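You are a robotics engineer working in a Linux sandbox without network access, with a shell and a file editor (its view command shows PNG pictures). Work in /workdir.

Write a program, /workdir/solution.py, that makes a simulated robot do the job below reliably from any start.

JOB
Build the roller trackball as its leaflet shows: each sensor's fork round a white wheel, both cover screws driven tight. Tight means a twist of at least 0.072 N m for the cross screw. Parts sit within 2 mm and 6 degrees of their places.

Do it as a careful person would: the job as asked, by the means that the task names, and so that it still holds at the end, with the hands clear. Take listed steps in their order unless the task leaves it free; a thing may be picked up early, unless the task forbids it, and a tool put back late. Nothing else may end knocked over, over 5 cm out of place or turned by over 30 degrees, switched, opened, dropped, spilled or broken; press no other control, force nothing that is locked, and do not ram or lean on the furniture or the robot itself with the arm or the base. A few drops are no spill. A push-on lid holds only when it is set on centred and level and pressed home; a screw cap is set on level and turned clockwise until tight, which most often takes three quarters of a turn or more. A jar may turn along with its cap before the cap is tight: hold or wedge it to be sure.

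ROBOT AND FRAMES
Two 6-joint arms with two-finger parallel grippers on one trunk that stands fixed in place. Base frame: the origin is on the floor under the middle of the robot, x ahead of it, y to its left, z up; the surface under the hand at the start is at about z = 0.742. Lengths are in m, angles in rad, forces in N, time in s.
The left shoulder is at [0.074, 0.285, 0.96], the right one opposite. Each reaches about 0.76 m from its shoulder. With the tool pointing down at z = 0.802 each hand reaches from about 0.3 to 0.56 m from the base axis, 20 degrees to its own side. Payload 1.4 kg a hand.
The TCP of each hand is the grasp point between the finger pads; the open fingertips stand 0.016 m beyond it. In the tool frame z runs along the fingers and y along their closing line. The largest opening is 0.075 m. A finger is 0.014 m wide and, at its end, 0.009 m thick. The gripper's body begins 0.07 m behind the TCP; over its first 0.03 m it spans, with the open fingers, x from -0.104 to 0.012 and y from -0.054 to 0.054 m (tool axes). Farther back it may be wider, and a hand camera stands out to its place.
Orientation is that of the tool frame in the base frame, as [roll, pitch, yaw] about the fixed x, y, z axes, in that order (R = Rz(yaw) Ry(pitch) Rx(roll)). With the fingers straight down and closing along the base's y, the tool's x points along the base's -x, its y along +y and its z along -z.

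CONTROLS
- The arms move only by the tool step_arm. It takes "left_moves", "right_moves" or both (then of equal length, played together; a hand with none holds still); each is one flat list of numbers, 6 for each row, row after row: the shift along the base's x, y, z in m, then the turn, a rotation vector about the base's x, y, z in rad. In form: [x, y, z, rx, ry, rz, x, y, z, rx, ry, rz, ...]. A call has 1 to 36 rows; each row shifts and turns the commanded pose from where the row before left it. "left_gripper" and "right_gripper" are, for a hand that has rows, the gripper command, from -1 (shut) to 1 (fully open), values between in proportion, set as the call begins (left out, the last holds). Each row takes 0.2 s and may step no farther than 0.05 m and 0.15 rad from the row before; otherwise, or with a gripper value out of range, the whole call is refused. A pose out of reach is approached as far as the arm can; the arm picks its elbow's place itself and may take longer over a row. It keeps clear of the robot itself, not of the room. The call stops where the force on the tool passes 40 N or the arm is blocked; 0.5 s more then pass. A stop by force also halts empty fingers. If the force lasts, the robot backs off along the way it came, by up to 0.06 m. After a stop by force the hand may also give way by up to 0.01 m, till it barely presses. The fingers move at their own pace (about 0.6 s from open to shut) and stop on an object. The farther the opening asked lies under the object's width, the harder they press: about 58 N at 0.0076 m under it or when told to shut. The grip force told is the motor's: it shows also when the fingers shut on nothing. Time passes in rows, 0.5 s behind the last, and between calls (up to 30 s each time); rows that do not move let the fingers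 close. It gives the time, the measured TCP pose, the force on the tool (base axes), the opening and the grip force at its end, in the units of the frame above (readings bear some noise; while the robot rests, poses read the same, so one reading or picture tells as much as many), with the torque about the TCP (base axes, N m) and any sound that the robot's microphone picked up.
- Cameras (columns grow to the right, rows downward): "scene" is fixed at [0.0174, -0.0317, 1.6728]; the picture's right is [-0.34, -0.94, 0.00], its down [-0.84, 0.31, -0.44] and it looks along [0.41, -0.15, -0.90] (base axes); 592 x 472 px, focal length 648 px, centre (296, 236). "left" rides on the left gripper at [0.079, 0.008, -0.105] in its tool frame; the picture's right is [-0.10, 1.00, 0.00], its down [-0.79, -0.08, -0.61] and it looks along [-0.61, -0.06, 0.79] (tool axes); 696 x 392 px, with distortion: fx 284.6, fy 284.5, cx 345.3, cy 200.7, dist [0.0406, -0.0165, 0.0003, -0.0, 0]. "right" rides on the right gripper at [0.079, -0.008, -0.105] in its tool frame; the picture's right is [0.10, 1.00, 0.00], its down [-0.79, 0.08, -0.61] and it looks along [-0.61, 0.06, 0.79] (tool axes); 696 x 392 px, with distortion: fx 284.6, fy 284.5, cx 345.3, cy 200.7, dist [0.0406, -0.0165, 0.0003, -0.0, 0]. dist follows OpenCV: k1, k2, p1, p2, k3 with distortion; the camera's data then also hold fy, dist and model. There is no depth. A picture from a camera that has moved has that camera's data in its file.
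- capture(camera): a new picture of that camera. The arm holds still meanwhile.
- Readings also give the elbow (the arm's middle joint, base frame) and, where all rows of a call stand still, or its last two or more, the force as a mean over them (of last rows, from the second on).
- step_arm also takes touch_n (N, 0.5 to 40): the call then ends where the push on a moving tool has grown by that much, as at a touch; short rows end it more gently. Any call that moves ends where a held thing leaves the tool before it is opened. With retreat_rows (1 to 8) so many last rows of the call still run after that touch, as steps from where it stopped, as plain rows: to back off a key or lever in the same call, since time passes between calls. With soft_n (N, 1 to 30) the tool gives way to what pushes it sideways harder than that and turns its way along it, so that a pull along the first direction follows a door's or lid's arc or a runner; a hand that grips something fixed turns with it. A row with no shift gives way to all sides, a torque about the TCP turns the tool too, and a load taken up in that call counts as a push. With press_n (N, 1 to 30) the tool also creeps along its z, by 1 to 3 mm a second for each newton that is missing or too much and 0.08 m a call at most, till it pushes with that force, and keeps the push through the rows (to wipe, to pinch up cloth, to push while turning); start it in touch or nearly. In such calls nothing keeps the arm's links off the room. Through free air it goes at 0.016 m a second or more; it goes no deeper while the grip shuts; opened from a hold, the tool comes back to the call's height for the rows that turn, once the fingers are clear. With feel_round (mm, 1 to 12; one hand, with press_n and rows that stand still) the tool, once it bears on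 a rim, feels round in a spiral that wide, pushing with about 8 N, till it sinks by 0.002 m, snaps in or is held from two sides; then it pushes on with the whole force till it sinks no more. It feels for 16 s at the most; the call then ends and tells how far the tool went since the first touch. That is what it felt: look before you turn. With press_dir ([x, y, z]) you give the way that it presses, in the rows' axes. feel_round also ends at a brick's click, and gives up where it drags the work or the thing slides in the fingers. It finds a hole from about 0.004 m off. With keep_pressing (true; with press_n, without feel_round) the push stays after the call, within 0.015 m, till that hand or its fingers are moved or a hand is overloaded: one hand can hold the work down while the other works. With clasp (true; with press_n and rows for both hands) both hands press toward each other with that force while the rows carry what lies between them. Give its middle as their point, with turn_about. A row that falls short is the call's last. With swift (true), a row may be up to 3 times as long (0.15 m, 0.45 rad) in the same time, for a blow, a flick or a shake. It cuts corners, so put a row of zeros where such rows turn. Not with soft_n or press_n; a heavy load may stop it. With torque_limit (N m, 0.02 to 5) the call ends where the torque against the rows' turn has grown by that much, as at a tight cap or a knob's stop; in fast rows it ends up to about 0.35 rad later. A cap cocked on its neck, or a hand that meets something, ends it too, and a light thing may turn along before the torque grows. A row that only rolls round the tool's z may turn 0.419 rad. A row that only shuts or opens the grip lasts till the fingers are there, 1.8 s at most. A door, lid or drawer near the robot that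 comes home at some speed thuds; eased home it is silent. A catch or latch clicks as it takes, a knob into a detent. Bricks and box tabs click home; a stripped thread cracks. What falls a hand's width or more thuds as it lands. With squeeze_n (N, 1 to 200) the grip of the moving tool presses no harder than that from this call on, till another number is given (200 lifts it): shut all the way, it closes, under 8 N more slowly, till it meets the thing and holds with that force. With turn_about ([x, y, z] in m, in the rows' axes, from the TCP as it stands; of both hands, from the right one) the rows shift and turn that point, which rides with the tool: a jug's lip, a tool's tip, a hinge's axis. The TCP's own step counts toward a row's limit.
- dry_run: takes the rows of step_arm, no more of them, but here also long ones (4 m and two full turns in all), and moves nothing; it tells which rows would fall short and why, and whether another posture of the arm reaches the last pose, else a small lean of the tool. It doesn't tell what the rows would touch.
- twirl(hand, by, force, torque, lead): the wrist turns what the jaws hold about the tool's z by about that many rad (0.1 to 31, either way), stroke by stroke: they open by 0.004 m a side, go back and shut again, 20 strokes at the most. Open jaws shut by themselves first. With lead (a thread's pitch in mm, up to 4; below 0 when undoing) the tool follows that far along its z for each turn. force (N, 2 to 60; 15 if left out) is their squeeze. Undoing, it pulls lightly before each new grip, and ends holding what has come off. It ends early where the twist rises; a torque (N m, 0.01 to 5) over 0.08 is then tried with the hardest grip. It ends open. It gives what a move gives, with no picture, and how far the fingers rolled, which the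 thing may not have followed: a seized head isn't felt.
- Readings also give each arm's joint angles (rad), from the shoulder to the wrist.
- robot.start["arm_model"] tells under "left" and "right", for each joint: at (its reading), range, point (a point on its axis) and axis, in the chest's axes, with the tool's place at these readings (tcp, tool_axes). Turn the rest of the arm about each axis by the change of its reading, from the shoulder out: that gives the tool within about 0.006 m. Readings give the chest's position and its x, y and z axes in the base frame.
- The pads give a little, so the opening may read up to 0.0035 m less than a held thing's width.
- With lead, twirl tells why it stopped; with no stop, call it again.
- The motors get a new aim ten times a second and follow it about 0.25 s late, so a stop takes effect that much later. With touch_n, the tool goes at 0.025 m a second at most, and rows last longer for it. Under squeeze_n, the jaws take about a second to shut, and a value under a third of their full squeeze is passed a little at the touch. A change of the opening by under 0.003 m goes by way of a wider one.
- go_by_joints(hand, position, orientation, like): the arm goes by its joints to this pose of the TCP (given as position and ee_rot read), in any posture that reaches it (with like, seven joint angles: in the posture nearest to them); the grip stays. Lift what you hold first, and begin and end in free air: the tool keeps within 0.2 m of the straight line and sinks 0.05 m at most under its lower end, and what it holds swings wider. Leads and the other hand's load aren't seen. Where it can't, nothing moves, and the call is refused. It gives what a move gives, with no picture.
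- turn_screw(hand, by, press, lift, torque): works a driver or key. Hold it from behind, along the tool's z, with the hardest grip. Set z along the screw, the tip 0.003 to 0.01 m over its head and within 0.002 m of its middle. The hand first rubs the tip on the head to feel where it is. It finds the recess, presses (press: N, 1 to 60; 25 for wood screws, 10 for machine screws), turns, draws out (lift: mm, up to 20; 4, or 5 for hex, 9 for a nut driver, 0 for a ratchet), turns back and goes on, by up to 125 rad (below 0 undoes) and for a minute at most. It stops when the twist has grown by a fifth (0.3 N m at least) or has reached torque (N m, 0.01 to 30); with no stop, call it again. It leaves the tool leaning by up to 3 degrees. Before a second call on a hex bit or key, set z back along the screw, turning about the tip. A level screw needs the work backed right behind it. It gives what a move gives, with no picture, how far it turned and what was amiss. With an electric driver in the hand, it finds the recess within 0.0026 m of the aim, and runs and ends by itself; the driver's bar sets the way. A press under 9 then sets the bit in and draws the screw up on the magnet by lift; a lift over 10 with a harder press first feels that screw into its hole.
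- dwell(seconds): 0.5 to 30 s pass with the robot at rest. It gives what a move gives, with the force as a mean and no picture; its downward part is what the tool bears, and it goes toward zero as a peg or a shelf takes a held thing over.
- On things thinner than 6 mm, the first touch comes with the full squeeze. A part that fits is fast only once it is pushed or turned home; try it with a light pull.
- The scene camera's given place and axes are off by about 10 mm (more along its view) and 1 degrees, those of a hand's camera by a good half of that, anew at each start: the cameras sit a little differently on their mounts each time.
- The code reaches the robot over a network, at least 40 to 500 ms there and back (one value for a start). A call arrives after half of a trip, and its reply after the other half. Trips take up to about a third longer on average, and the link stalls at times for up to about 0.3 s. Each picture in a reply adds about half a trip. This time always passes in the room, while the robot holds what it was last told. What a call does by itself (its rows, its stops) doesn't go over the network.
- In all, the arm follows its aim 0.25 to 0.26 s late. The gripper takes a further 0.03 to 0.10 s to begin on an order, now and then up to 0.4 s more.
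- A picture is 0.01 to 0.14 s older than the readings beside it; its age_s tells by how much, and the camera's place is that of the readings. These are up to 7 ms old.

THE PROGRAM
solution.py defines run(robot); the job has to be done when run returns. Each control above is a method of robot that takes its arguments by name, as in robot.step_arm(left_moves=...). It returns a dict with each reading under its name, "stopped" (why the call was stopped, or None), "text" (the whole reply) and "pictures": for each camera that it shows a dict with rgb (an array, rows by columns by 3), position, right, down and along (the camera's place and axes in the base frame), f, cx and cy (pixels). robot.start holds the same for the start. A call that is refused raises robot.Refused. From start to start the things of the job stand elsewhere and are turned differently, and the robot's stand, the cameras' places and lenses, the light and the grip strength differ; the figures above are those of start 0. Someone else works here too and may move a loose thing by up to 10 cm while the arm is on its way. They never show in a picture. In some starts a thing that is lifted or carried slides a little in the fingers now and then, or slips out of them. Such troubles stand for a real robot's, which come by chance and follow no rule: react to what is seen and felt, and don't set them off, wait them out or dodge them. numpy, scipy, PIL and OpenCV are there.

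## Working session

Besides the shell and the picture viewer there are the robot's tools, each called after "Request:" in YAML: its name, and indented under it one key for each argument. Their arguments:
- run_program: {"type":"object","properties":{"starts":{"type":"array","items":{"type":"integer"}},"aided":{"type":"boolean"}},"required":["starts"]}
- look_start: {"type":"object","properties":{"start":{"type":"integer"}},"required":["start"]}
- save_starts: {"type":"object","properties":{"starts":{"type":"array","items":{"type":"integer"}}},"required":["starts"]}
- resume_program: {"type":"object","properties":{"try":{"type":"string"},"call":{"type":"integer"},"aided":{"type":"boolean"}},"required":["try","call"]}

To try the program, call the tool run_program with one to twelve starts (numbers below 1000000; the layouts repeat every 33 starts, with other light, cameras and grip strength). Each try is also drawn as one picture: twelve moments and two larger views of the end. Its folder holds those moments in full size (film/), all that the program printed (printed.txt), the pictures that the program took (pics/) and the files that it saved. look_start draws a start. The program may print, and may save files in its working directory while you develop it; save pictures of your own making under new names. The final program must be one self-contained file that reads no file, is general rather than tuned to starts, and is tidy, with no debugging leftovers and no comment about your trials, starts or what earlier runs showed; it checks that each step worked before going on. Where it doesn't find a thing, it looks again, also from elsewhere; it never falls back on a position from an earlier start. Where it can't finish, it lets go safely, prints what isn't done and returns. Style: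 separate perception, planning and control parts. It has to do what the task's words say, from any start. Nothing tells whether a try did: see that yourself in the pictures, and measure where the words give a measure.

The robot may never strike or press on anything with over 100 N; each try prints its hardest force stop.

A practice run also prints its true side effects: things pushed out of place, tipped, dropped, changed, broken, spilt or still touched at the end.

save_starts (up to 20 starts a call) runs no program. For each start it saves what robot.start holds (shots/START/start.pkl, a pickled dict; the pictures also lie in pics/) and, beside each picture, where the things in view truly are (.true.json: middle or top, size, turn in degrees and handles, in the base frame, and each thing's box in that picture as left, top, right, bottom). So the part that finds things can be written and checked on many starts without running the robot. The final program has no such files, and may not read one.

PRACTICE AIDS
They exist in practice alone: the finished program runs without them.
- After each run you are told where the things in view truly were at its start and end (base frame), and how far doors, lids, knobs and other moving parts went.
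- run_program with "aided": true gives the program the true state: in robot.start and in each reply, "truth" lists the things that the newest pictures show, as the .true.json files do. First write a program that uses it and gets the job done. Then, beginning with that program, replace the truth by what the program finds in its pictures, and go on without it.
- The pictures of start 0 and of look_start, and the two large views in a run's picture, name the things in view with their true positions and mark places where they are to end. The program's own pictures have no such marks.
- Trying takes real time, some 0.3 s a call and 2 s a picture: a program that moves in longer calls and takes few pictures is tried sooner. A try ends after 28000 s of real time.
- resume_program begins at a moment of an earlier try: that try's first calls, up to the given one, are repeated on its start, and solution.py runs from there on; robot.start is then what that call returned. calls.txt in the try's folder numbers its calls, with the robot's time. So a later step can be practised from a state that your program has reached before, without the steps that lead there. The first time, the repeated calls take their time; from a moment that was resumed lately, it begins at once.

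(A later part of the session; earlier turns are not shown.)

```bash
cd /workdir && cat src/c_*.py src/d_*.py
```

```text
def turns_about(axis, angles):
    k = skew(axis)
    return np.eye(3) + np.sin(angles)[..., None, None] * k + (1 - np.cos(angles))[..., None, None] * (k @ k)


def dot(a, b):
    return (a * b).sum(-1)


def angle_about(axis, a, b):
    return np.arctan2(dot(axis, np.cross(a, b)), dot(a, b))


class Chain:
    """An arm's kinematics: a base yaw, three parallel pitch joints, a wrist yaw and a roll."""

    JOINTS = [0, 1, 3, 4, 5, 6]

    def __init__(self, model, chest):
        self.zero = np.array(model["at"])[self.JOINTS]
        self.limits = np.array(model["range"])[self.JOINTS]
        self.points = np.array(model["point"])[self.JOINTS] + chest
        self.axes = unit(np.array(model["axis"])[self.JOINTS])
        self.tool = pose(np.array(model["tcp"]) + chest, Rotation.from_matrix(np.array(model["tool_axes"]).T).as_matrix())
        self.base = self.points[0] * [1, 1, 0]
        wrist = self.points[5] + self.axes[5] * dot(self.points[4] - self.points[5], self.axes[5])
        self.wrist = apply(inverse(self.tool), wrist)
        self.shoulder = np.array([np.linalg.norm((self.points[1] - self.base)[:2]), self.points[1, 2]])
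        self.links = np.linalg.norm(np.diff(self.points[1:4], axis=0), axis=1)
        side, across = self.plane(self.tool, wrist)[1:]
        self.knuckle = np.array([across, np.cross(across, side)]) @ (self.points[3] - wrist)
        self.signs = np.sign(dot(self.axes, np.array([UP, side, side, side, across, self.tool[:3, 2]])))
        self.origin = self.angles(self.tool)
        self.limits[2, 0] = self.zero[2] - self.origin[2] + 0.2

    def plane(self, tool, wrist):
        """The arm's plane (outward and sideways) and the wrist yaw's axis."""
        outward = unit((wrist - self.base) * [1, 1, 0])
        side = np.cross(UP, outward)
        return outward, side, unit(np.cross(tool[..., :3, 2], side))

    def angles(self, tool):
        wrist = tool[..., :3, :3] @ self.wrist + tool[..., :3, 3]
        outward, side, across = self.plane(tool, wrist)
        knuckle = wrist + self.knuckle[0] * across + self.knuckle[1] * np.cross(across, side)
        reach = dot(knuckle - self.base, outward) - self.shoulder[0] + 1j * (knuckle[..., 2] - self.shoulder[1])
        upper, fore = self.links
        cosine = (np.abs(reach) ** 2 - upper ** 2 - fore ** 2) / (2 * upper * fore)
        elbow = np.arccos(np.clip(cosine, -1, 1))
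        lift = -np.angle(reach * np.conj(upper + fore * np.exp(-1j * elbow)))
        return np.stack([np.arctan2(outward[..., 1], outward[..., 0]), lift, elbow,
                         angle_about(side, outward, across) - lift - elbow,
                         angle_about(across, side, tool[..., :3, 2]),
                         angle_about(tool[..., :3, 2], across, -tool[..., :3, 0])], -1)

    def solve(self, tool):
        """Joint angles for one pose or many; they lie beyond their limits where it is out of reach."""
        joints = self.zero + self.signs * (self.angles(tool) - self.origin)
        middle = self.limits.mean(1)
        return middle + wrap(joints - middle)

    def forward(self, joints):
        """The tool's pose, and each joint's point and axis, for one set of angles or many."""
        matrix, offset = np.eye(3), np.zeros(np.shape(joints)[:-1] + (3,))
        points, axes = [], []
        for index, (point, axis) in enumerate(zip(self.points, self.axes)):
            points.append(matrix @ point + offset)
            matrix = matrix @ turns_about(axis, (joints - self.zero)[..., index])
            offset = points[-1] - matrix @ point
            axes.append(matrix @ axis)
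        tool = np.zeros(offset.shape[:-1] + (4, 4)) + np.eye(4)
        tool[..., :3, :3], tool[..., :3, 3] = matrix @ self.tool[:3, :3], matrix @ self.tool[:3, 3] + offset
        return tool, np.stack(points, -2), np.stack(axes, -2)

    def tool_at(self, joints):
        return self.forward(joints)[0]

    def jacobian(self, joints):
        tool, points, axes = self.forward(joints)
        return np.vstack([np.cross(axes, tool[:3, 3] - points).T, axes.T])

    def leeway(self, joints):
        """How far the nearest joint is from its limit; negative where out of reach."""
        return np.minimum(joints - self.limits[:, 0], self.limits[:, 1] - joints).min(-1)




# ======================================================================================
# Perception
# ======================================================================================

class Picture:
    """A hand camera's picture, with its colours scaled so that the table has its usual tint."""

    def __init__(self, data, gain=np.ones(3)):
        self.rgb = data["rgb"].astype(np.float32) / 255 * np.float32(gain)
        self.focal = np.array([data["f"], data.get("fy", data["f"])])
        self.centre = np.array([data["cx"], data["cy"]])
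        self.distortion = np.array(data.get("dist", np.zeros(5)), float)
        self.height, self.width = self.rgb.shape[:2]
        self.softened = {}

    def rebalance(self, gain):
        self.rgb, self.softened = self.rgb * np.float32(gain), {}

    def project(self, points):
        """Pixels of points that are given in the camera's frame."""
        x, y = np.moveaxis(points[..., :2] / np.maximum(points[..., 2:], 1e-3), -1, 0)
        k1, k2, p1, p2, k3 = self.distortion
        r2 = np.minimum(x * x + y * y, 3.0)
        scale = 1 + r2 * (k1 + r2 * (k2 + r2 * k3))
        bent = np.stack([x * scale + 2 * p1 * x * y + p2 * (r2 + 2 * x * x),
                         y * scale + 2 * p2 * x * y + p1 * (r2 + 2 * y * y)], -1)
        return bent * self.focal + self.centre

    def rays(self, pixels):
        """Unit rays, in the camera's frame, through pixels."""
        pixels = np.asarray(pixels, float).reshape(-1, 2)
        rays = np.c_[(pixels - self.centre) / self.focal, np.ones(len(pixels))]
        for _ in range(4):
            rays[:, :2] += (pixels - self.project(rays)) / self.focal
        return unit(rays)

    def holds(self, pixels, margin=3):
        return ((pixels > margin) & (pixels < [self.width - 1 - margin, self.height - 1 - margin])).all(-1)

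    def sample(self, pixels, blur=0.0):
        """Colours at a two-dimensional array of pixels."""
        if blur not in self.softened:
            self.softened[blur] = cv2.GaussianBlur(self.rgb, (0, 0), blur) if blur else self.rgb
        return cv2.remap(self.softened[blur], pixels.astype(np.float32), None, cv2.INTER_LINEAR,
                         borderMode=cv2.BORDER_REPLICATE)


def cast_into(bodies, rays, up):
    """Depth and expected colour along camera rays; bodies are (shape, pose in the camera's frame)."""
    depth = np.full(len(rays), np.inf)
    colour = np.tile(COLOURS["table"], (len(rays), 1))
    for shape, frame in bodies:
        reach, piece, normal = shape.cast(inverse(frame)[:3, 3], rays @ frame[:3, :3])
        hit = reach < depth
        light = 0.55 + 0.45 * np.clip(normal[hit] @ (up @ frame[:3, :3]), 0, 1)
        depth[hit] = reach[hit]
        colour[hit] = np.array([COLOURS[name] for name in shape.materials])[piece[hit]] * light[:, None]
    return depth, colour


class Edges:
    """The edges that a shape should show in a picture, with the change of colour across each."""

    def __init__(self, picture, shape, frame, others, up):
        self.picture = picture
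        index = shape.outline(inverse(frame)[:3, 3])
        points = apply(frame, shape.points[index])
        tangents = shape.tangents[index] @ frame[:3, :3].T
        sideways = np.cross(tangents, unit(points))
        keep = (points[:, 2] > 0.02) & picture.holds(picture.project(points)) & (np.linalg.norm(sideways, axis=1) > 0.2)
        index, points, tangents, sideways = index[keep], points[keep], tangents[keep], unit(sideways[keep])
        rays, count = unit(points), len(points)
        aside = sideways * 0.7 / picture.focal[0]
        depth, colour = cast_into([(shape, frame)] + list(others),
                                  unit(np.vstack([rays, rays - aside, rays + aside])), up)
        before, after = colour[count:2 * count], colour[2 * count:]
        change = (after - before) / (0.25 + (after + before).mean(1, keepdims=True) / 2)
        change = change + 1.0 * (change - change.mean(1, keepdims=True))
        shiny = np.isnan(change[:, 0])
        depth = depth.reshape(3, count) - np.linalg.norm(points, axis=1)
        stepped = np.abs(np.minimum(depth[1], 1) - np.minimum(depth[2], 1)) > 1.5 * MM
        plain = np.isnan(before[:, 0]) != np.isnan(after[:, 0])
        keep = (depth[0] > -0.15 * MM) & np.where(shiny, stepped | plain, np.linalg.norm(change, axis=1) > 0.42)
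        self.index, self.shiny = index[keep], shiny[keep]
        self.change = unit(np.where(shiny[:, None], 1.0, change)[keep])
        self.points = shape.points[self.index]
        self.pixels = picture.project(points[keep])
        along = unit(picture.project(points[keep] + 1e-4 * tangents[keep]) - self.pixels)
        self.normals = np.c_[-along[:, 1], along[:, 0]]
        flip = ((picture.project(points[keep] + 1e-4 * sideways[keep]) - self.pixels) * self.normals).sum(1) < 0
        self.normals[flip] *= -1

    def response(self, reach, blur):
        """How well the picture shows each edge, at offsets along its normal."""
        offsets = np.arange(-reach - 1, reach + 1.01, 0.5)
        line = self.pixels[:, None] + offsets[None, :, None] * self.normals[:, None]
        along = self.normals[:, None, ::-1] * [1, -1]
        profile = sum(self.picture.sample(line + k * along, blur) for k in (-0.9, 0, 0.9)) / 3
        slope = (profile[:, 2:] - profile[:, :-2]) * (1 + blur) / (0.25 + profile.mean((1, 2)))[:, None, None]
        response = np.einsum("nkc,nc->nk", slope, self.change)
        response[self.shiny] = np.linalg.norm(slope[self.shiny], axis=2)
        return offsets[1:-1], response

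    def search(self, reach, blur):
        """Finds each edge's nearest strong match: sets its offset (pixels) and its weight."""
        offsets, response = self.response(reach, blur)
        left, middle, right = response[:, :-2], response[:, 1:-1], response[:, 2:]
        merit = np.where((middle >= left) & (middle > right), np.clip(middle, 0, 0.6), 0)
        best = (merit * np.exp(-0.5 * (offsets[1:-1] / (0.7 * reach)) ** 2)).argmax(1)
        rows = np.arange(len(best))
        left, middle, right = left[rows, best], middle[rows, best], right[rows, best]
        self.offsets = offsets[1:-1][best] + np.clip(0.25 * (right - left) / np.maximum(2 * middle - left - right, 1e-6), -0.5, 0.5)
        self.weights = np.clip((merit[rows, best] - 0.04) / 0.16, 0, 1)
        self.targets = self.pixels + self.offsets[:, None] * self.normals

    def best_shift(self, reach):
        """The shift of the whole outline, in pixels, at which the picture agrees with it most."""
        offsets, response = self.response(int(1.42 * reach) + 1, 1.0)
        response = np.clip(response, -0.1, 0.3)
        grid = np.array(list(itertools.product(np.arange(-reach, reach + 0.1), repeat=2)))
        column = np.rint((self.normals @ grid.T - offsets[0]) * 2).astype(int)
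        merit = np.take_along_axis(response, column, 1).sum(0)
        return grid[(merit * (1 - 0.1 * (grid ** 2).sum(1) / reach ** 2)).argmax()]

    def misfit(self, frame):
        """Residuals (pixels) at a pose, and their derivatives by a step in the shape's own frame."""
        points = apply(frame, self.points)
        residuals = ((self.picture.project(points) - self.targets) * self.normals).sum(1)
        scaled = self.normals * self.picture.focal / points[:, 2:]
        gradient = np.c_[scaled, -(scaled * points[:, :2]).sum(1) / points[:, 2]] @ frame[:3, :3]
        return residuals, np.c_[gradient, np.cross(self.points, gradient)]


class Fit:
    """A shape's pose in a camera's frame, how sure it is, and what share of its edges was found."""

    def __init__(self, frame, information=np.zeros((6, 6)), share=0.0, count=0):
        self.frame, self.information, self.share, self.count = frame, information, share, count


def fit_shape(picture, shape, guess, spread, others=(), up=None, reach=6, start=None):
    """Refines a guessed pose; spread is its uncertainty (six values or a covariance, own frame)."""
    up = guess[:3, 2] if up is None else up
    prior = np.linalg.inv(np.diag(np.square(spread)) if np.ndim(spread) == 1 else spread)
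    frame, swell = guess if start is None else start, 0.0
    for stage, (width, blur) in enumerate([(4, 1.0), (2.5, 0.6), (1.5, 0.0), (1.5, 0.0)]):
        edges = Edges(picture, shape, frame, others, up)
        if len(edges.index) < 8:
            return Fit(guess)
        slid = np.zeros(len(edges.index))
        if stage == 0 and reach > 2:
            slide = edges.best_shift(reach)
            edges.pixels, slid = edges.pixels + slide, edges.normals @ slide
        edges.search(width, blur)
        polarity = np.where(edges.shiny, 0, edges.change.sum(1) / np.sqrt(3))
        noise = 0.25 * np.sqrt(1 + len(edges.index) / 25) * (1 + blur)
        for iteration in range(5):
            residuals, slopes = edges.misfit(frame)
            residuals = residuals + swell * polarity
            judged = residuals + slid if iteration == 0 else residuals
            weights = edges.weights / (1 + (judged / (0.3 * width)) ** 2) ** 2 / noise ** 2
            slopes = np.c_[slopes, polarity]
            normal = slopes.T @ (slopes * weights[:, None])
            pull = slopes.T @ (residuals * weights) + np.r_[prior @ step_of(inverse(guess) @ frame), swell * 25]
            normal[6, 6] += 25
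            information = normal[:6, :6] - np.outer(normal[6, :6], normal[6, :6]) / normal[6, 6]
            normal[:6, :6] += prior
            step = -np.linalg.solve(normal, pull)
            frame, swell = frame @ nudge(step), swell + step[6]
    found = edges.weights * (np.abs(residuals) < 0.8)
    return Fit(frame, information, found.mean() / shape.clarity, found.sum())


def refit(picture, shape, guess, spread, others, up, reach, start=None):
    """Fits once with a wide search and, where that was wide, again from its result."""
    fit = fit_shape(picture, shape, guess, spread, others, up, reach, start)
    return fit_shape(picture, shape, guess, spread, others, up, 3, fit.frame) if reach > 4 else fit
```

```bash
cd /workdir && cat src/e_*.py src/f_*.py
```

```text
class Thing:
    """A thing's shape and its pose, in the base frame or on the thing or hand that carries it."""

    seat, tight, grip = None, False, None

    def __init__(self, name, shape, frame=None, carrier=None):
        self.name, self.shape, self.carrier = name, shape, carrier
        self.lost, self.frame = frame is None, np.eye(4) if frame is None else frame

    def where(self):
        return self.frame if self.carrier is None else self.carrier.where() @ self.frame

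    def root(self):
        """The thing on the table, or the hand, that bears this one."""
        return self.carrier.root() if isinstance(self.carrier, Thing) else self.carrier or self

    def hand_over(self, carrier):
        """Changes the carrier and keeps the place."""
        self.frame = self.where() if carrier is None else inverse(carrier.where()) @ self.where()
        self.carrier = carrier

    def hold(self, hand, grip, place):
        """Takes the thing as gripped at a place; the jaws centre and square what they close on."""
        offset = step_of(inverse(hand.where()) @ place @ grip.frame) * [1, 0, 1, 0, 1, self.shape in (COVER, HOUSING)]
        self.carrier, self.frame, self.grip, self.seat = hand, nudge(offset) @ inverse(grip.frame), grip, None

    def correct(self, step):
        self.frame = self.frame @ nudge(step)


class Hand:
    """Where a hand truly is: its joint readings, their errors, and its camera's true mount."""

    # A joint's error has a lasting part, a part that grows with its angle, and a passing part.
    LASTING = np.array([20, 30, 30, 50, 50, 60]) * 1e-3
    GROWING = np.array([25, 30, 30, 30, 30, 20]) * 1e-3
    PASSING = np.array([4, 6, 6, 6, 5, 5]) * 1e-3
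    USUAL = np.array([0.5, 0.5, 1.6, 1.0, 1.57, 0.0])
    lost = False

    def __init__(self, name, start):
        self.name = name
        self.chain = Chain(start["arm_model"][name], np.array(start["chest position"]))
        self.errors = np.zeros(18)
        self.note(start)
        self.last_seen = self.read
        data = start["pictures"][name]
        axes = Rotation.from_matrix(np.array([data["right"], data["down"], data["along"]]).T).as_matrix()
        self.mount = inverse(self.chain.tool_at(self.read)) @ pose(data["position"], axes)
        self.mount_spread, self.first_picture = None, Picture(data)
        self.gain = np.ones(3)

    def note(self, reply):
        tool = pose(reply[self.name + "_position"], Rotation.from_euler("xyz", reply[self.name + "_ee_rot"]).as_matrix())
        self.read, self.opening = self.chain.solve(tool), reply[self.name + "_width"]

    def true_of(self, read):
        return read + self.errors[:6] + self.errors[6:12] * (read - self.USUAL) + self.errors[12:]

    def read_of(self, joints):
        return (joints - self.errors[:6] - self.errors[12:] + self.errors[6:12] * self.USUAL) / (1 + self.errors[6:12])

    def joints(self):
        return self.true_of(self.read)

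    def where(self):
        return self.chain.tool_at(self.joints())

    def shape(self):
        return jaws(round(self.opening / MM * 2) / 2)

    def correct(self, step):
        self.errors += step

    def sensitivity(self, read, frame):
        """How a frame that moves with the hand changes, in its own axes, with each of the errors."""
        joints = self.true_of(read)
        moving = adjoint(inverse(frame) @ pose(self.chain.tool_at(joints)[:3, 3])) @ self.chain.jacobian(joints)
        return np.hstack([moving, moving * (read - self.USUAL), moving])

    def calibrate(self, picture):
        """Works out the camera's mount from how it sees the fingers."""
        guess, spread, starts = inverse(self.mount), self.mount_spread, [(0, 3)]
        if spread is None:
            spread = adjoint(self.mount) @ np.diag(np.square([4e-3, 4e-3, 10e-3, 0.01, 0.01, 0.01])) @ adjoint(self.mount).T
            starts = [(depth, 30) for depth in range(-18, 19, 6)]
        fit = max((refit(picture, self.shape(), guess, spread, (), -guess[:3, 2], reach, shift(z=depth * MM) @ guess)
                   for depth, reach in starts), key=lambda fit: fit.share)
        if fit.share > 0.52:
            self.mount = inverse(fit.frame)
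            self.mount_spread = np.linalg.inv(np.linalg.inv(spread) + 0.5 * fit.information)


class View:
    """A picture together with the hand that took it and the readings of that moment."""

    def __init__(self, hand, picture):
        self.hand, self.picture = hand, picture
        self.read, self.jaws, self.seen = hand.read, hand.shape(), set()

    def open(self):
        return open_pixels(self)

    def tints(self):
        return tints_of(self)

    def joints(self):
        return self.hand.true_of(self.read)

    def camera(self):
        return self.hand.chain.tool_at(self.joints()) @ self.hand.mount

    def takes_in(self, points):
        """Which of some rows of points, in the camera's frame, lie in the picture and not behind the hand's own fingers."""
        pixels = self.picture.project(points).astype(np.float32)
        return (cv2.remap(self.open, pixels, None, cv2.INTER_NEAREST) > 0) & (points[..., 2] > 0.02)

    def shows(self, points):
        return self.takes_in(apply(inverse(self.camera()), points)[None])[0]


class World:
    """What the program believes: a Kalman filter over the arms' errors and the things on the table and in the hands."""

    LYING = np.array([0, 0, 0.2 * MM, 0.1 * DEG, 0.1 * DEG, 0])

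    def __init__(self, start):
        self.hands = {name: Hand(name, start) for name in HANDS}
        self.things = {}
        self.slots = {}
        self.covariance = np.zeros((0, 0))
        for hand in self.hands.values():
            self.enrol(hand, np.r_[Hand.LASTING, Hand.GROWING, Hand.PASSING])

    def enrol(self, owner, spread):
        """Starts afresh the filter's estimate of a hand or a thing, from deviations or a covariance."""
        if owner not in self.slots:
            self.slots[owner] = np.arange(len(spread)) + len(self.covariance)
            self.covariance = np.pad(self.covariance, (0, len(spread)))
        slot = self.slots[owner]
        self.covariance[slot], self.covariance[:, slot] = 0, 0
        self.covariance[np.ix_(slot, slot)] = spread if np.ndim(spread) == 2 else np.diag(np.square(spread))

    def present(self):
        """The things whose places are known."""
        return [thing for thing in self.things.values() if not thing.lost and not thing.root().lost]

    def other(self, hand):
        return next(other for other in self.hands.values() if other is not hand)

    def set_down(self, thing, slack=5 * MM):
        """Takes a thing as lying on the table, about where it is believed to be."""
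        thing.hand_over(None)
        thing.lost = False
        self.enrol(thing, np.hypot(self.LYING, [slack, slack, 0, 0, 0, slack * 10]))
        if thing.shape is DRIVER:
            self.loosen(thing, [0, 0, 1.5 * MM, 0, 2 * DEG, 0])
        if thing.shape is BALL:
            self.loosen(thing, [0, 0, 3 * MM, 0, 0, 0])

    def loosen(self, thing, spread):
        slot = self.slots[thing]
        self.covariance[slot, slot] += np.square(spread)

    def turn_over(self, thing, angle):
        """Turns the frame of a thing on the table about its upright axis, and its uncertainty with it."""
        slot, back = self.slots[thing], adjoint(turn(z=-angle))
        thing.frame = thing.frame @ turn(z=angle)
        self.covariance[slot] = back @ self.covariance[slot]
        self.covariance[:, slot] = self.covariance[:, slot] @ back.T

    def age(self, view):
        """The passing part of an arm's errors fades as the arm moves on."""
        hand, slot = view.hand, self.slots[view.hand][12:]
        keep = np.exp(-np.abs(view.read - hand.last_seen).max() / 0.7 - 0.015)
        hand.last_seen = view.read
        hand.errors[12:] *= keep
        self.covariance[slot] *= keep
        self.covariance[:, slot] *= keep
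        self.covariance[slot, slot] += (1 - keep ** 2) * Hand.PASSING ** 2

    def bodies(self, view, without=None):
        """Everything that may hide an edge, in the camera's frame."""
        back = inverse(view.camera())
        bodies = [(thing.shape, back @ thing.where()) for thing in self.present() if without is None or thing.name != without.name]
        other = self.other(view.hand)
        return bodies + [(other.shape(), back @ other.where()), (view.jaws, inverse(view.hand.mount))]

    def sensitivity(self, view, thing):
        """How the thing's pose in the picture changes with each entry of the filter."""
        matrix = np.zeros((6, len(self.covariance)))
        if thing in self.slots:
            matrix[:, self.slots[thing]] = np.eye(6)
        if isinstance(thing.carrier, Hand):
            matrix[:, self.slots[thing.carrier]] = thing.carrier.sensitivity(thing.carrier.read, thing.where())
        matrix[:, self.slots[view.hand]] -= view.hand.sensitivity(view.read, thing.where())
        return matrix

    def doubt(self, view, thing):
        """The covariance of a thing's pose in a picture, in the thing's own frame."""
        matrix = self.sensitivity(view, thing)
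        return matrix @ self.covariance @ matrix.T + np.diag(np.square([0.1 * MM] * 3 + [0.05 * DEG] * 3))

    def match(self, view, thing, spread, start=None):
        """Fits a thing's shape to a picture, without changing any belief."""
        back = inverse(view.camera())
        guess = back @ thing.where()
        doubt = np.sqrt(np.diag(spread)[:3].max()) if np.ndim(spread) == 2 else max(spread[:3])
        reach = int(np.clip(2.5 * doubt * view.picture.focal[0] / np.linalg.norm(guess[:3, 3]), 3, 16))
        return refit(view.picture, thing.shape, guess, spread, self.bodies(view, thing), back[:3, 2],
                     reach if start is None else 3, start)

    def observe(self, view, thing, start=None, least=0.45, plenty=np.inf):
        """Updates the filter from a thing if the picture shows the least share of its edges, or plenty of them."""
        matrix, spread = self.sensitivity(view, thing), self.doubt(view, thing)
        fit = self.match(view, thing, spread, start)
        if fit.share < (least if fit.count < plenty else 0.25) or fit.count < 15:
            return None
        precision = np.linalg.inv(spread)
        gain = self.covariance @ matrix.T @ precision
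        change = gain @ step_of(inverse(thing.where()) @ view.camera() @ fit.frame)
        self.covariance -= gain @ (spread - np.linalg.inv(precision + fit.information)) @ gain.T
        for owner, slot in self.slots.items():
            if not isinstance(getattr(owner, "carrier", None), Thing):
                owner.correct(change[slot])
        view.seen.add(thing)
        return fit

    def cross_check(self, view, thing):
        """Finds, from the side, how far a held thing is from the camera of the hand that holds it."""
        guess, doubt = inverse(view.camera()) @ thing.where(), self.doubt(view, thing)
        sight = unit((inverse(thing.frame) @ thing.carrier.mount)[:3, 3])
        depths = (0, -2, 2, -4, 4) if sight @ doubt[:3, :3] @ sight > MM ** 2 else (0,)
        fit = max((self.match(view, thing, doubt, guess @ pose(sight * depth * MM)) for depth in depths), key=lambda fit: fit.count)
        return self.observe(view, thing, fit.frame, 0.33)

    def inspect(self, view, thing, spread, least=0.33):
        """Updates a thing's pose on its carrier; returns its fit if the picture shows it."""
        fit = self.match(view, thing, spread)
        if fit.share < least or fit.count < 10:
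            return None
        thing.frame = inverse(thing.carrier.where()) @ view.camera() @ fit.frame
        return fit


UNSEEN, BARE, DARK, PALE, BLUE, GREEN, RED, OTHER = range(8)
TINTS = dict(grey=DARK, black=DARK, ring=DARK, rubber=DARK, chrome=DARK, cream=PALE, white=PALE, blue=BLUE,
             handle=BLUE, green=GREEN, red=RED)
AGREEMENT = np.maximum(np.eye(8), 0.1)
AGREEMENT[BARE, BARE + 1:] = AGREEMENT[BARE + 1:, BARE] = -0.3
AGREEMENT[:, UNSEEN] = 0.2


class Grid:
    """Square cells over the part of the table that the arms can reach."""

    CORNER = np.array([0.05, -0.68])

    def __init__(self, cell):
        self.cell = cell
        self.size = (round(0.78 / cell), round(1.3 / cell))

    def places(self, cells):
        return self.CORNER + (np.asarray(cells) + 0.5) * self.cell

    def cells(self, places):
        index = ((np.asarray(places)[..., :2] - self.CORNER) / self.cell).astype(int)
        return np.clip(index[..., 0], 0, self.size[0] - 1), np.clip(index[..., 1], 0, self.size[1] - 1)

    def disc(self, radius):
        return cv2.getStructuringElement(cv2.MORPH_ELLIPSE, (2 * round(radius / self.cell) + 1,) * 2)


CHART = Grid(3 * MM)


def silhouette(picture, bodies, margin, tint=None):
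    """The pixels that bodies (shape, pose in the camera's frame) cover, or only their pieces of one tint."""
    mask = np.zeros((picture.height, picture.width), np.uint8)
    for shape, frame in bodies:
        for points, material in shape.pieces:
            points = apply(frame, points * MM)
            points = points[points[:, 2] > 0.01]
            if len(points) > 2 and tint in (None, TINTS.get(material)):
                pixels = np.clip(picture.project(points), -2000, 2000).round().astype(np.int32)
                cv2.fillConvexPoly(mask, cv2.convexHull(pixels), 1)
    return cv2.dilate(mask, np.ones((2 * margin + 1,) * 2, np.uint8)) > 0


def chart_of(view, image, height):
    """An image redrawn from above, as if all that it shows lay at one height over the table."""
    places = CHART.places(np.indices(CHART.size).reshape(2, -1).T)
    points = np.c_[places, np.full(len(places), TABLE + height)]
    camera = view.camera()
    local = apply(inverse(camera), points)
    pixels = view.picture.project(local)
    steep = np.linalg.norm(places - camera[:2, 3], axis=1) < 2.0 * (camera[2, 3] - TABLE)
    pixels[~steep | (local[:, 2] < 0.5 * np.linalg.norm(local, axis=1))] = -1
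    return cv2.remap(image, pixels.reshape(*CHART.size, 2).astype(np.float32), None, cv2.INTER_NEAREST)


def open_pixels(view):
    """A mask of the pixels that the camera's own hand leaves free."""
    mask = silhouette(view.picture, [(view.jaws, inverse(view.hand.mount))], 5)
    rows = np.flatnonzero(mask.mean(1) > 0.45)
    mask[rows[0] if len(rows) else -40:] = True
    return np.uint8(~mask)


def work_area(view):
    """The colours that a picture shows in the middle of the table."""
    rgb = chart_of(view, view.picture.rgb * view.open[..., None], 0)
    rows, columns = CHART.cells([(0.22, -0.5), (0.5, 0.3)])
    rgb = rgb[slice(*rows), slice(*columns)]
    return rgb[rgb.min(2) > 0.15]


def white_balance(views):
    """The gains that give the commonest colour in a camera's pictures the table's tint."""
    rgb = np.vstack([work_area(view) for view in views]) / COLOURS["table"]
    tint = np.log(rgb[:, [0, 2]] / rgb[:, 1:2])
    counts, reds, blues = np.histogram2d(*tint.T, bins=60, range=[(-0.3, 0.3)] * 2)
    red, blue = np.unravel_index(cv2.GaussianBlur(counts, (0, 0), 2).argmax(), counts.shape)
    usual = tint[np.linalg.norm(tint - [reds[red], blues[blue]], axis=1) < 0.06].mean(0)
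    return np.exp([-usual[0], 0, -usual[1]])


def tints_of(view):
    """Sorts the pixels of a picture from high up into a few classes of colour."""
    rgb = work_area(view) / COLOURS["table"]
    plain = rgb[np.abs(np.log(rgb / rgb[:, 1:2])).max(1) < 0.05, 1]
    table = COLOURS["table"] * (np.percentile(plain, 60) if len(plain) > 50 else 1.0)
    level = np.log(cv2.GaussianBlur(view.picture.rgb, (0, 0), 0.7) / table + 0.15)
    light, red, blue = level[..., 1], level[..., 0] - level[..., 1], level[..., 2] - level[..., 1]
    tints = np.select([view.open == 0, red > 0.55, (red < -0.18) & (blue < -0.15), (blue > 0.13) & (red < -0.06),
                       (red > 0.07) & (blue > -0.35) & (light > np.where(blue < -0.09, -0.5, 0.15)),
                       light < -0.8, np.abs(blue) > 0.16,
                       red > 0.04 + 0.04 * np.clip(light + 0.4, 0, 0.5)],
                      [UNSEEN, RED, GREEN, BLUE, PALE, DARK, OTHER, DARK], BARE)
    return tints.astype(np.uint8)


@functools.lru_cache(maxsize=None)
def sketch(shape):
    """A shape from above: points on it and round it, their classes of colour, and their weights."""
    low, high = shape.corners.min(0) - 14 * MM, shape.corners.max(0) + 14 * MM
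    places = np.array(list(itertools.product(*(np.arange(low[k], high[k], 3.5 * MM) for k in (0, 1)))))
    depth, piece, _ = shape.cast(50 * UP, unit(np.c_[places, np.full(len(places), -50)]))
    tints = np.array([TINTS.get(shape.materials[index], OTHER) if index >= 0 else BARE for index in piece])
    heights = 50 - depth[piece >= 0]
    gaps, nearest = cKDTree(places[piece >= 0]).query(places)
    keep = (tints != OTHER) & ((piece >= 0) | ((gaps > 6 * MM) & (gaps < 13 * MM)))
    weights = np.bincount(tints[keep])[tints[keep]] ** -0.5
    return np.c_[places, heights[nearest]][keep], tints[keep], weights / weights.sum()


def agreement(view, shape, frames):
    """How well a picture's colours agree with a shape at each of some poses."""
    points, expected, weights = sketch(shape)
    local = apply(inverse(view.camera()) @ np.array(frames), points)
    seen = cv2.remap(view.tints, view.picture.project(local).astype(np.float32), None, cv2.INTER_NEAREST)
    return AGREEMENT[expected, seen] @ weights


def propose_large(view, shape, lying):
    """Poses at which a large shape's colours agree with the picture, the best first."""
    points, expected, weights = sketch(shape)
    chart = chart_of(view, view.tints, apply(lying, points)[:, 2].mean())
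    layers = {tint: cv2.blur(np.float32(AGREEMENT[tint, chart]), (3, 3))[::2, ::2] for tint in set(expected)}
    half = int(np.linalg.norm(points[:, :2], axis=1).max() / (2 * CHART.cell)) + 1
    yaws, scores = np.arange(0, 360, 7.5) * DEG, []
    for yaw in yaws:
        cells = np.rint(apply(turn(z=yaw), points)[:, :2] / (2 * CHART.cell)).astype(int) + half
        scores.append(0)
        for tint, layer in layers.items():
            kernel = np.zeros((2 * half + 1,) * 2, np.float32)
            np.add.at(kernel, tuple(cells[expected == tint].T), weights[expected == tint])
            scores[-1] = scores[-1] + cv2.filter2D(layer, -1, kernel, borderType=cv2.BORDER_CONSTANT)
    scores, found = np.array(scores), []
    floor = max(0.42, 0.75 * scores.max())
    while len(found) < 4 and scores.max() > floor:
        index, row, column = np.unravel_index(scores.argmax(), scores.shape)
        scores[np.abs(wrap(yaws - yaws[index])) < 0.7, max(row - 10, 0):row + 11, max(column - 10, 0):column + 11] = 0
        frame = flat(*CHART.places((2 * row, 2 * column)), yaws[index])
        for step in (5, 5, 2.5, 2.5):
            tries = [frame @ spot(x, y, 0, 0.7 * yaw) for x, y, yaw in itertools.product((0, -step, step), repeat=3)]
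            frame = tries[agreement(view, shape, np.array(tries) @ lying).argmax()]
        found.append(frame @ lying)
    return found


def propose_small(view, tints, tint, height, areas):
    """Places, at a height over the table, of the blobs of one colour and of a fitting area."""
    _, _, stats, middles = cv2.connectedComponentsWithStats(cv2.dilate(np.uint8(tints == tint), np.ones((2, 2))))
    camera, found = view.camera(), []
    for (_, _, width, tall, area), middle in zip(stats[1:], middles[1:]):
        local = view.picture.rays(middle - 0.5)[0]
        ray = camera[:3, :3] @ local
        reach = (TABLE + height - camera[2, 3]) / min(ray[2], -1e-3)
        size = area * (reach / view.picture.focal[0]) ** 2 * local[2] ** 3
        if ray[2] < -0.42 and areas[0] < size / MM ** 2 < areas[1] and area > 0.3 * max(width, tall) ** 2:
            found.append(camera[:3, 3] + reach * ray)
    return found
```

```bash
cd /workdir && cat src/g_*.py src/k_*.py
```

```text
def levelled(frame, lying=np.eye(4)):
    """The nearest pose at which a thing lies on the table in its usual way."""
    frame = frame @ inverse(lying)
    return flat(*frame[:2, 3], yaw_of(frame)) @ lying


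def footprint(thing):
    outline = np.int32(CHART.cells(apply(thing.where(), thing.shape.corners)))[::-1].T.copy()
    return cv2.fillConvexPoly(np.zeros(CHART.size, np.uint8), cv2.convexHull(outline), 1) > 0


def large_patches(mask, area):
    _, labels, stats, _ = cv2.connectedComponentsWithStats(np.uint8(mask))
    return (labels > 0) & (stats[labels, cv2.CC_STAT_AREA] * CHART.cell ** 2 > area)


class Survey:
    """Finds the things of the job in views from high up, and charts whatever else is in the way."""

    LARGE = (HOUSING, CLOSED, COVER, REST, LOADED_REST, DRIVER)
    PROPOSED = np.diag(np.square([5 * MM, 5 * MM, 1 * MM, 0.2 * DEG, 0.5 * DEG, 4 * DEG]))

    def __init__(self, world):
        self.world, self.views = world, []
        self.heights = np.zeros(CHART.size)
        self.bare = np.zeros(CHART.size, bool)
        self.wall = -0.44

    def landmarks(self):
        """The large things that lie on the table, or should."""
        return [thing for thing in self.world.things.values() if thing.carrier is None and thing.shape in self.LARGE]

    def take_in(self, views):
        """Works through a new set of views."""
        self.views = views
        for hand in self.world.hands.values():
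            own = [view for view in views if view.hand is hand]
            if own and hand.mount_spread is None:
                hand.gain = white_balance(own)
                for view in own:
                    view.picture.rebalance(hand.gain)
                    hand.calibrate(view.picture)
                    del view.open
        unseen = set(self.landmarks())
        for least, things in ((0.62, self.landmarks()), (0.47, unseen)):
            for view in views if things else ():
                self.world.age(view)
                unseen -= {thing for thing in list(things) if self.sight(view, thing, least)}
        for thing in set(self.landmarks()) - unseen:
            thing.lost = False
            if thing.shape is COVER and self.hole_shade(thing, np.pi / 2) < self.hole_shade(thing, 0):
                self.world.turn_over(thing, np.pi / 2)

    def hole_shade(self, cover, angle):
        """How light the views are where the cover's holes would be, were it turned by an angle."""
        holes = apply(cover.where() @ turn(z=angle), np.c_[SCREW_HOLES, (23.1, 23.1)] * MM)
        around = np.array(list(itertools.product(np.arange(-3, 3.1) * MM, np.arange(-3, 3.1) * MM, [0])))
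        shades = [view.picture.sample(view.picture.project(apply(inverse(view.camera()), hole + around * scale))[None]).mean(-1)
                  for view in self.views for hole in holes[view.shows(holes)] for scale in (1, 3)]
        return np.median([near.min() / np.median(wide) for near, wide in zip(shades[::2], shades[1::2])] or [1])

    def sight(self, view, thing, least):
        """Looks for a large thing where it is believed to be, then all over the picture."""
        world, known = self.world, thing in self.world.slots
        if known:
            doubt = world.doubt(view, thing)
            if view.shows(apply(thing.where(), thing.shape.points)).mean() < 0.3 and not thing.lost:
                return False
            if np.diag(doubt)[:2].max() < (9 * MM) ** 2 and world.observe(view, thing, least=least - 0.08):
                return True
        lying = LYING_DRIVER if thing.shape is DRIVER else np.eye(4)
        trials = [Thing(thing.name, thing.shape, frame) for frame in propose_large(view, thing.shape, lying)]
        fits = [world.match(view, trial, world.doubt(view, trial) + self.PROPOSED) for trial in trials]
        fit = max(fits, key=lambda fit: fit.share * np.sqrt(fit.count), default=None)
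        if fit is None or fit.share < least or fit.count < 130:
            return False
        frame = view.camera() @ fit.frame
        if known and thing.shape is COVER and abs(wrap(yaw_of(frame) - yaw_of(thing.frame))) > 0.8:
            frame = frame @ turn(z=np.pi / 2 * np.round((yaw_of(thing.frame) - yaw_of(frame)) / (np.pi / 2)))
        step = step_of(inverse(thing.frame) @ frame) if known else None
        if not known or step @ np.linalg.solve(doubt + self.PROPOSED, step) > 25:
            thing.frame = levelled(frame, lying)
            world.set_down(thing, 0.05)
        return world.observe(view, thing, inverse(view.camera()) @ frame, least - 0.08) is not None

    def unexplained(self, view, tint=None):
        """A picture's classes of colour, without the pixels in which known things (or their pieces of a tint) show."""
        return np.where(silhouette(view.picture, self.world.bodies(view), 4, tint), np.uint8(UNSEEN), view.tints)

    def blobs(self, tint, height, areas):
        """Places where the views agree on a blob of one colour that no known thing explains, the surest first."""
        sightings, charts = [], []
        for view in self.views:
            tints = self.unexplained(view, tint)
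            sightings += propose_small(view, tints, tint, height, areas)
            charts.append(chart_of(view, tints, height))
        ranked = []
        while sightings:
            gaps = np.linalg.norm(np.array(sightings)[:, None] - sightings, axis=2)
            gaps = gaps[(gaps < 12 * MM).sum(1).argmax()]
            place = np.median(np.array(sightings)[gaps < 12 * MM], 0)
            open_views = sum(chart[CHART.cells(place)] != UNSEEN for chart in charts)
            ranked.append(((gaps < 12 * MM).sum() / (open_views + 1.5), place))
            sightings = [sighting for sighting, gap in zip(sightings, gaps) if gap > 20 * MM]
        return [place for merit, place in sorted(ranked, key=lambda entry: -entry[0]) if merit > 0.12]

    def identify(self, view, shape, place, lyings=(np.eye(4),)):
        """The best fit of a small shape near a place, over its yaws and its ways of lying."""
        trials = [Thing("unknown", shape, flat(*place[:2], yaw * DEG) @ lying)
                  for lying in lyings for yaw in range(0, 360, 360 if shape is BALL else 20)]
        spread = np.diag(np.square([5 * MM, 5 * MM, 4 * MM if shape is BALL else 1 * MM, 1 * DEG, 1 * DEG, 10 * DEG]))
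        return max((self.world.match(view, trial, spread) for trial in trials), key=lambda fit: fit.share * np.sqrt(fit.count))

    def chart(self):
        """Charts the bare table, how high the things may be that hide the rest of it, and the wall at its right end."""
        bare, busy = np.zeros(CHART.size, bool), np.zeros(CHART.size, bool)
        for view in self.views:
            chart = chart_of(view, self.unexplained(view), 0)
            bare |= cv2.morphologyEx(np.uint8(chart == BARE), cv2.MORPH_OPEN, CHART.disc(9 * MM)) > 0
            busy |= chart > BARE
        for thing in [thing for thing in self.world.present() if thing.carrier is None]:
            bare |= cv2.dilate(np.uint8(footprint(thing)), CHART.disc(12 * MM)) > 0
        far = CHART.places(np.indices(CHART.size).transpose(1, 2, 0))[..., 0] > 0.62
        bare &= ~far | large_patches(bare, 0.01)
        solid = np.uint8((busy | far) & ~bare & (np.cumsum(bare, 0) > 8))
        solid = cv2.morphologyEx(solid, cv2.MORPH_OPEN, CHART.disc(12 * MM))
        depth = cv2.distanceTransform(solid, cv2.DIST_L2, 5) * CHART.cell
        signs = large_patches(solid & far, 0.02)
        for row in range(len(signs) - 2, 0, -1):
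            signs[row] |= signs[row + 1] & (solid[row] > 0)
        depth = np.maximum(depth, np.cumsum(signs, 0) * CHART.cell)
        self.heights = np.minimum(np.maximum(np.minimum(6 * depth, 0.04), 2.75 * depth), 0.27)
        middle = bare[slice(*CHART.cells([(0.3, 0), (0.5, 0)])[0])]
        self.bare, self.wall = bare, CHART.places((0, np.median(middle.argmax(1))))[1]


class Job(Handler):
    """The steps of the leaflet."""

    SEATS = {ENCODER: ENCODER_SEATS, IDLER: [IDLER_SEAT], SENSOR: SENSOR_SEATS, BALL: [BALL_SEAT], COVER: [COVER_SEAT],
             SCREW: SCREW_SEATS}
    HOUSING_LIFT = 0.02

    def __init__(self, robot):
        super().__init__(robot)
        for name, shape in (("housing", HOUSING), ("cover", COVER), ("rest", LOADED_REST), ("screwdriver", DRIVER),
                            ("ball", BALL), ("sensor 1", SENSOR), ("sensor 2", SENSOR)):
            self.things[name] = Thing(name, shape)
        self.driver_place = self.driver_grip = None

    def steps(self):
        return [("find the parts", self.find_parts),
                ("place the housing", self.place_housing),
                ("fit the encoder rollers", lambda: self.fit_all(ENCODER)),
                ("fit the idler roller", lambda: self.fit_all(ENCODER, IDLER)),
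                ("fit the sensors", self.fit_sensors),
                ("set the ball in", lambda: self.fit_all(BALL)),
                ("put the cover on", self.close),
                ("put the screws in", lambda: self.fit_all(SCREW)),
                ("drive the screws tight", self.drive_screws),
                ("put the screwdriver back", self.return_driver),
                ("take the hands clear", self.withdraw)]

    def attempt(self, name, step):
        """Runs a step, again after each trouble; returns whether it was done."""
        self.planner.barred.clear()
        for count in range(10):
            try:
                if count:
                    self.recover(count > 2)
                step()
                return True
            except Trouble as trouble:
                print(f"{name}: {trouble}")
        return False

    def recover(self, apart):
        """Brings the hands into free air, or well apart, and finds again what is no longer where it was."""
        for arm in 2 * list(self.arms.values()):
            self.regain(arm)
        for arm in 2 * list(self.arms.values()) * apart:
            with contextlib.suppress(Barred):
                self.park(arm)
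        self.find_parts()

    def give_up(self):
        """Sets down what the hands hold, and takes them clear."""
        for arm, _ in itertools.product(self.arms.values(), range(3)):
            with contextlib.suppress(Trouble):
                self.regain(arm)
                if arm.held():
                    self.put_away(arm.held())
                self.park(arm)

    def of_kind(self, shape):
        return [thing for thing in self.things.values() if thing.shape is shape]

    def lost(self):
        return [thing for thing in self.things.values() if thing.lost]

    def find_parts(self):
        """Finds the things whose places are not known."""
        if not self.lost():
            return
        self.look_around()
        for rest in self.of_kind(LOADED_REST) if not self.things["rest"].lost else ():
            rest.shape = REST
            for name, shape, frame in zip(("encoder roller 1", "encoder roller 2", "idler roller", "screw 1", "screw 2"),
                                          (ENCODER, ENCODER, IDLER, SCREW, SCREW), ROLLER_RESTS + SCREW_RESTS):
                self.things[name] = Thing(name, shape, frame, rest)
        if not any(thing.lost for thing in self.survey.landmarks()):
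            self.survey.chart()
            self.find_small(BALL, self.survey.blobs(RED, 0.03, (1100, 3200)))
            self.find_small(SENSOR, self.survey.blobs(GREEN, 0.022, (50, 800)))
            self.survey.chart()
        if self.lost():
            raise Trouble("cannot find the " + " and the ".join(thing.name for thing in self.lost()))

    def find_small(self, shape, places):
        """Takes a close look at some places until the lost things of a kind are found."""
        for place in places[:7]:
            thing = next((thing for thing in self.lost() if thing.shape is shape), None)
            if thing is None:
                return
            if any(np.linalg.norm((known.where()[:3, 3] - place)[:2]) < 15 * MM for known in self.world.present()):
                continue
            try:
                hand, tool = self.planner.vantage(place)
            except Trouble:
                continue
            arm = self.use(hand)
            self.travel(arm, tool, 0.075)
            view = self.look(arm)
            fit = self.survey.identify(view, shape, place, [shift(z=0.03 * (shape is BALL))])
            if fit.share > 0.55:
                frame = view.camera() @ fit.frame
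                thing.carrier, thing.seat, thing.frame = None, None, pose(frame[:3, 3]) if shape is BALL else levelled(frame)
                self.world.set_down(thing)
                self.world.observe(view, thing)

    def place_housing(self):
        """Turns and shifts the housing, where that brings its seats within easier reach."""
        housing = self.things["housing"]
        groups = [(self.of_kind(shape), self.SEATS[shape]) for shape in (ENCODER, IDLER, SENSOR)]
        for _ in range(3):
            poses, costs = self.planner.stations(housing, groups)
            cost, hand, grip, index = self.planner.transfer(housing, poses, costs)
            if cost + 5 > costs[0] and housing.carrier is None:
                return
            self.take(self.feasible((cost, hand), housing)[1], housing, grip, self.HOUSING_LIFT)
            self.lay_down(housing, poses[index], self.HOUSING_LIFT)
            if costs[index] < costs.min() + 5:
                return

    def fit_all(self, *shapes):
        for shape in shapes:
            while any(part.seat is None for part in self.of_kind(shape)):
                self.fit_one_of(shape)

    def fit_one_of(self, shape):
        """Brings one of the loose parts of a kind to one of the empty seats."""
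        housing, kind = self.things["housing"], self.of_kind(shape)
        parts = [part for part in kind if part.seat is None]
        seats = [seat for seat in self.SEATS[shape] if not any(
            part.seat is not None and np.allclose(part.seat[:3, 3], seat[:3, 3]) for part in kind)]
        turns = np.array(symmetries_of(shape))

        def plan(part, seat):
            return self.planner.transfer(part, housing.where() @ seat @ turns, lift=Fitting.ENTRIES[shape][1] * MM)

        costs = np.array([[min(plan(part, seat)[0], 30) for seat in seats] for part in parts])
        order = min(itertools.permutations(range(len(seats))), key=lambda order: costs[range(len(parts)), order].sum())
        first = min(range(len(parts)), key=lambda k: (not isinstance(parts[k].carrier, Hand), costs[k, order[k]]))
        part, seat = parts[first], seats[order[first]]
        if shape is SENSOR and costs[first, order[first]] > 9:
            self.regrip(part, housing.where() @ seat)
        _, hand, grip, _ = self.feasible(plan(part, seat), part)
        self.take(hand, part, grip)
        Fitting(self, part, seat @ turns[self.feasible(plan(part, seat), part)[3]]).run()

    def fit_sensors(self):
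        """Fits the sensors, and looks over all that the ball and the cover will hide."""
        self.fit_all(ENCODER, IDLER, SENSOR)
        housing = self.things["housing"]
        hand, tool = self.planner.vantage(apply(housing.where(), 0.04 * UP))
        arm = self.use(hand)
        self.travel(arm, tool, 0.075)
        self.check_seats([arm], [part for part in self.things.values() if part.carrier is housing])

    def close(self):
        """Puts the cover on; from then on the housing and all that is in it count as one thing."""
        self.fit_all(COVER)
        housing = self.things["housing"]
        for part in [part for part in self.things.values() if part.carrier is housing]:
            del self.things[part.name]
        housing.shape = CLOSED

    def drive_screws(self):
        """The left hand picks the screwdriver up, and the right hand takes it over from behind and turns it."""
        driver = self.things["screwdriver"]
        if driver.carrier is None:
            self.driver_place = driver.where()
            _, hand, self.driver_grip, _ = self.feasible(self.planner.transfer(driver, [self.MEETING], lift=0, hands=["left"]), driver)
            self.take(hand, driver, self.driver_grip)
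        if driver.carrier.name == "left":
            self.pass_over(driver, DRIVING_GRIP)
        for screw in self.of_kind(SCREW):
            if not screw.tight:
                Screwing(self, screw).run()
                screw.tight = True

    def return_driver(self):
        driver = self.things["screwdriver"]
        if driver.carrier.name == "right":
            self.pass_over(driver, self.driver_grip)
        self.lay_down(driver, self.driver_place)

    def withdraw(self):
        for arm in self.arms.values():
            self.park(arm)

    @staticmethod
    def feasible(plan, thing):
        if not np.isfinite(plan[0]):
            raise Trouble(f"there is no room or reach to move the {thing.name}")
        return plan

    def regrip(self, part, seat):
        """Stands a part down where it can be taken by a grip that suits its seat."""
        poses, onward = self.planner.relay(part, seat)
        _, hand, grip, index = self.feasible(self.planner.transfer(part, poses, onward), part)
        self.take(hand, part, grip)
        self.lay_down(part, poses[index])

    def put_away(self, thing):
        """Sets a held thing down on bare table, the way up that it hangs."""
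        lying = pose(np.zeros(3), thing.where()[:3, :3])
        lying = shift(z=-apply(lying, thing.shape.corners)[:, 2].min()) @ lying
        poses = self.planner.free_poses(thing, Planner.PLACES, np.arange(0, 360, 30) * DEG, 15 * MM, lying)
        index = self.feasible(self.planner.transfer(thing, poses), thing)[3]
        arm = self.use(thing.carrier)
        self.travel(arm, shift(z=Planner.HOVER) @ poses[index] @ inverse(thing.frame))
        arm.slide(poses[index] @ inverse(thing.frame), pace=3 * MM)
        self.release(arm, thing, None)


def run(robot):
    job = Job(robot)
    steps = job.steps()
    for index, (name, step) in enumerate(steps):
        if not job.attempt(name, step):
            job.give_up()
            print("Not done: " + "; ".join(name for name, _ in steps[index:]) + ".")
            return
    print("The trackball is built.")
```

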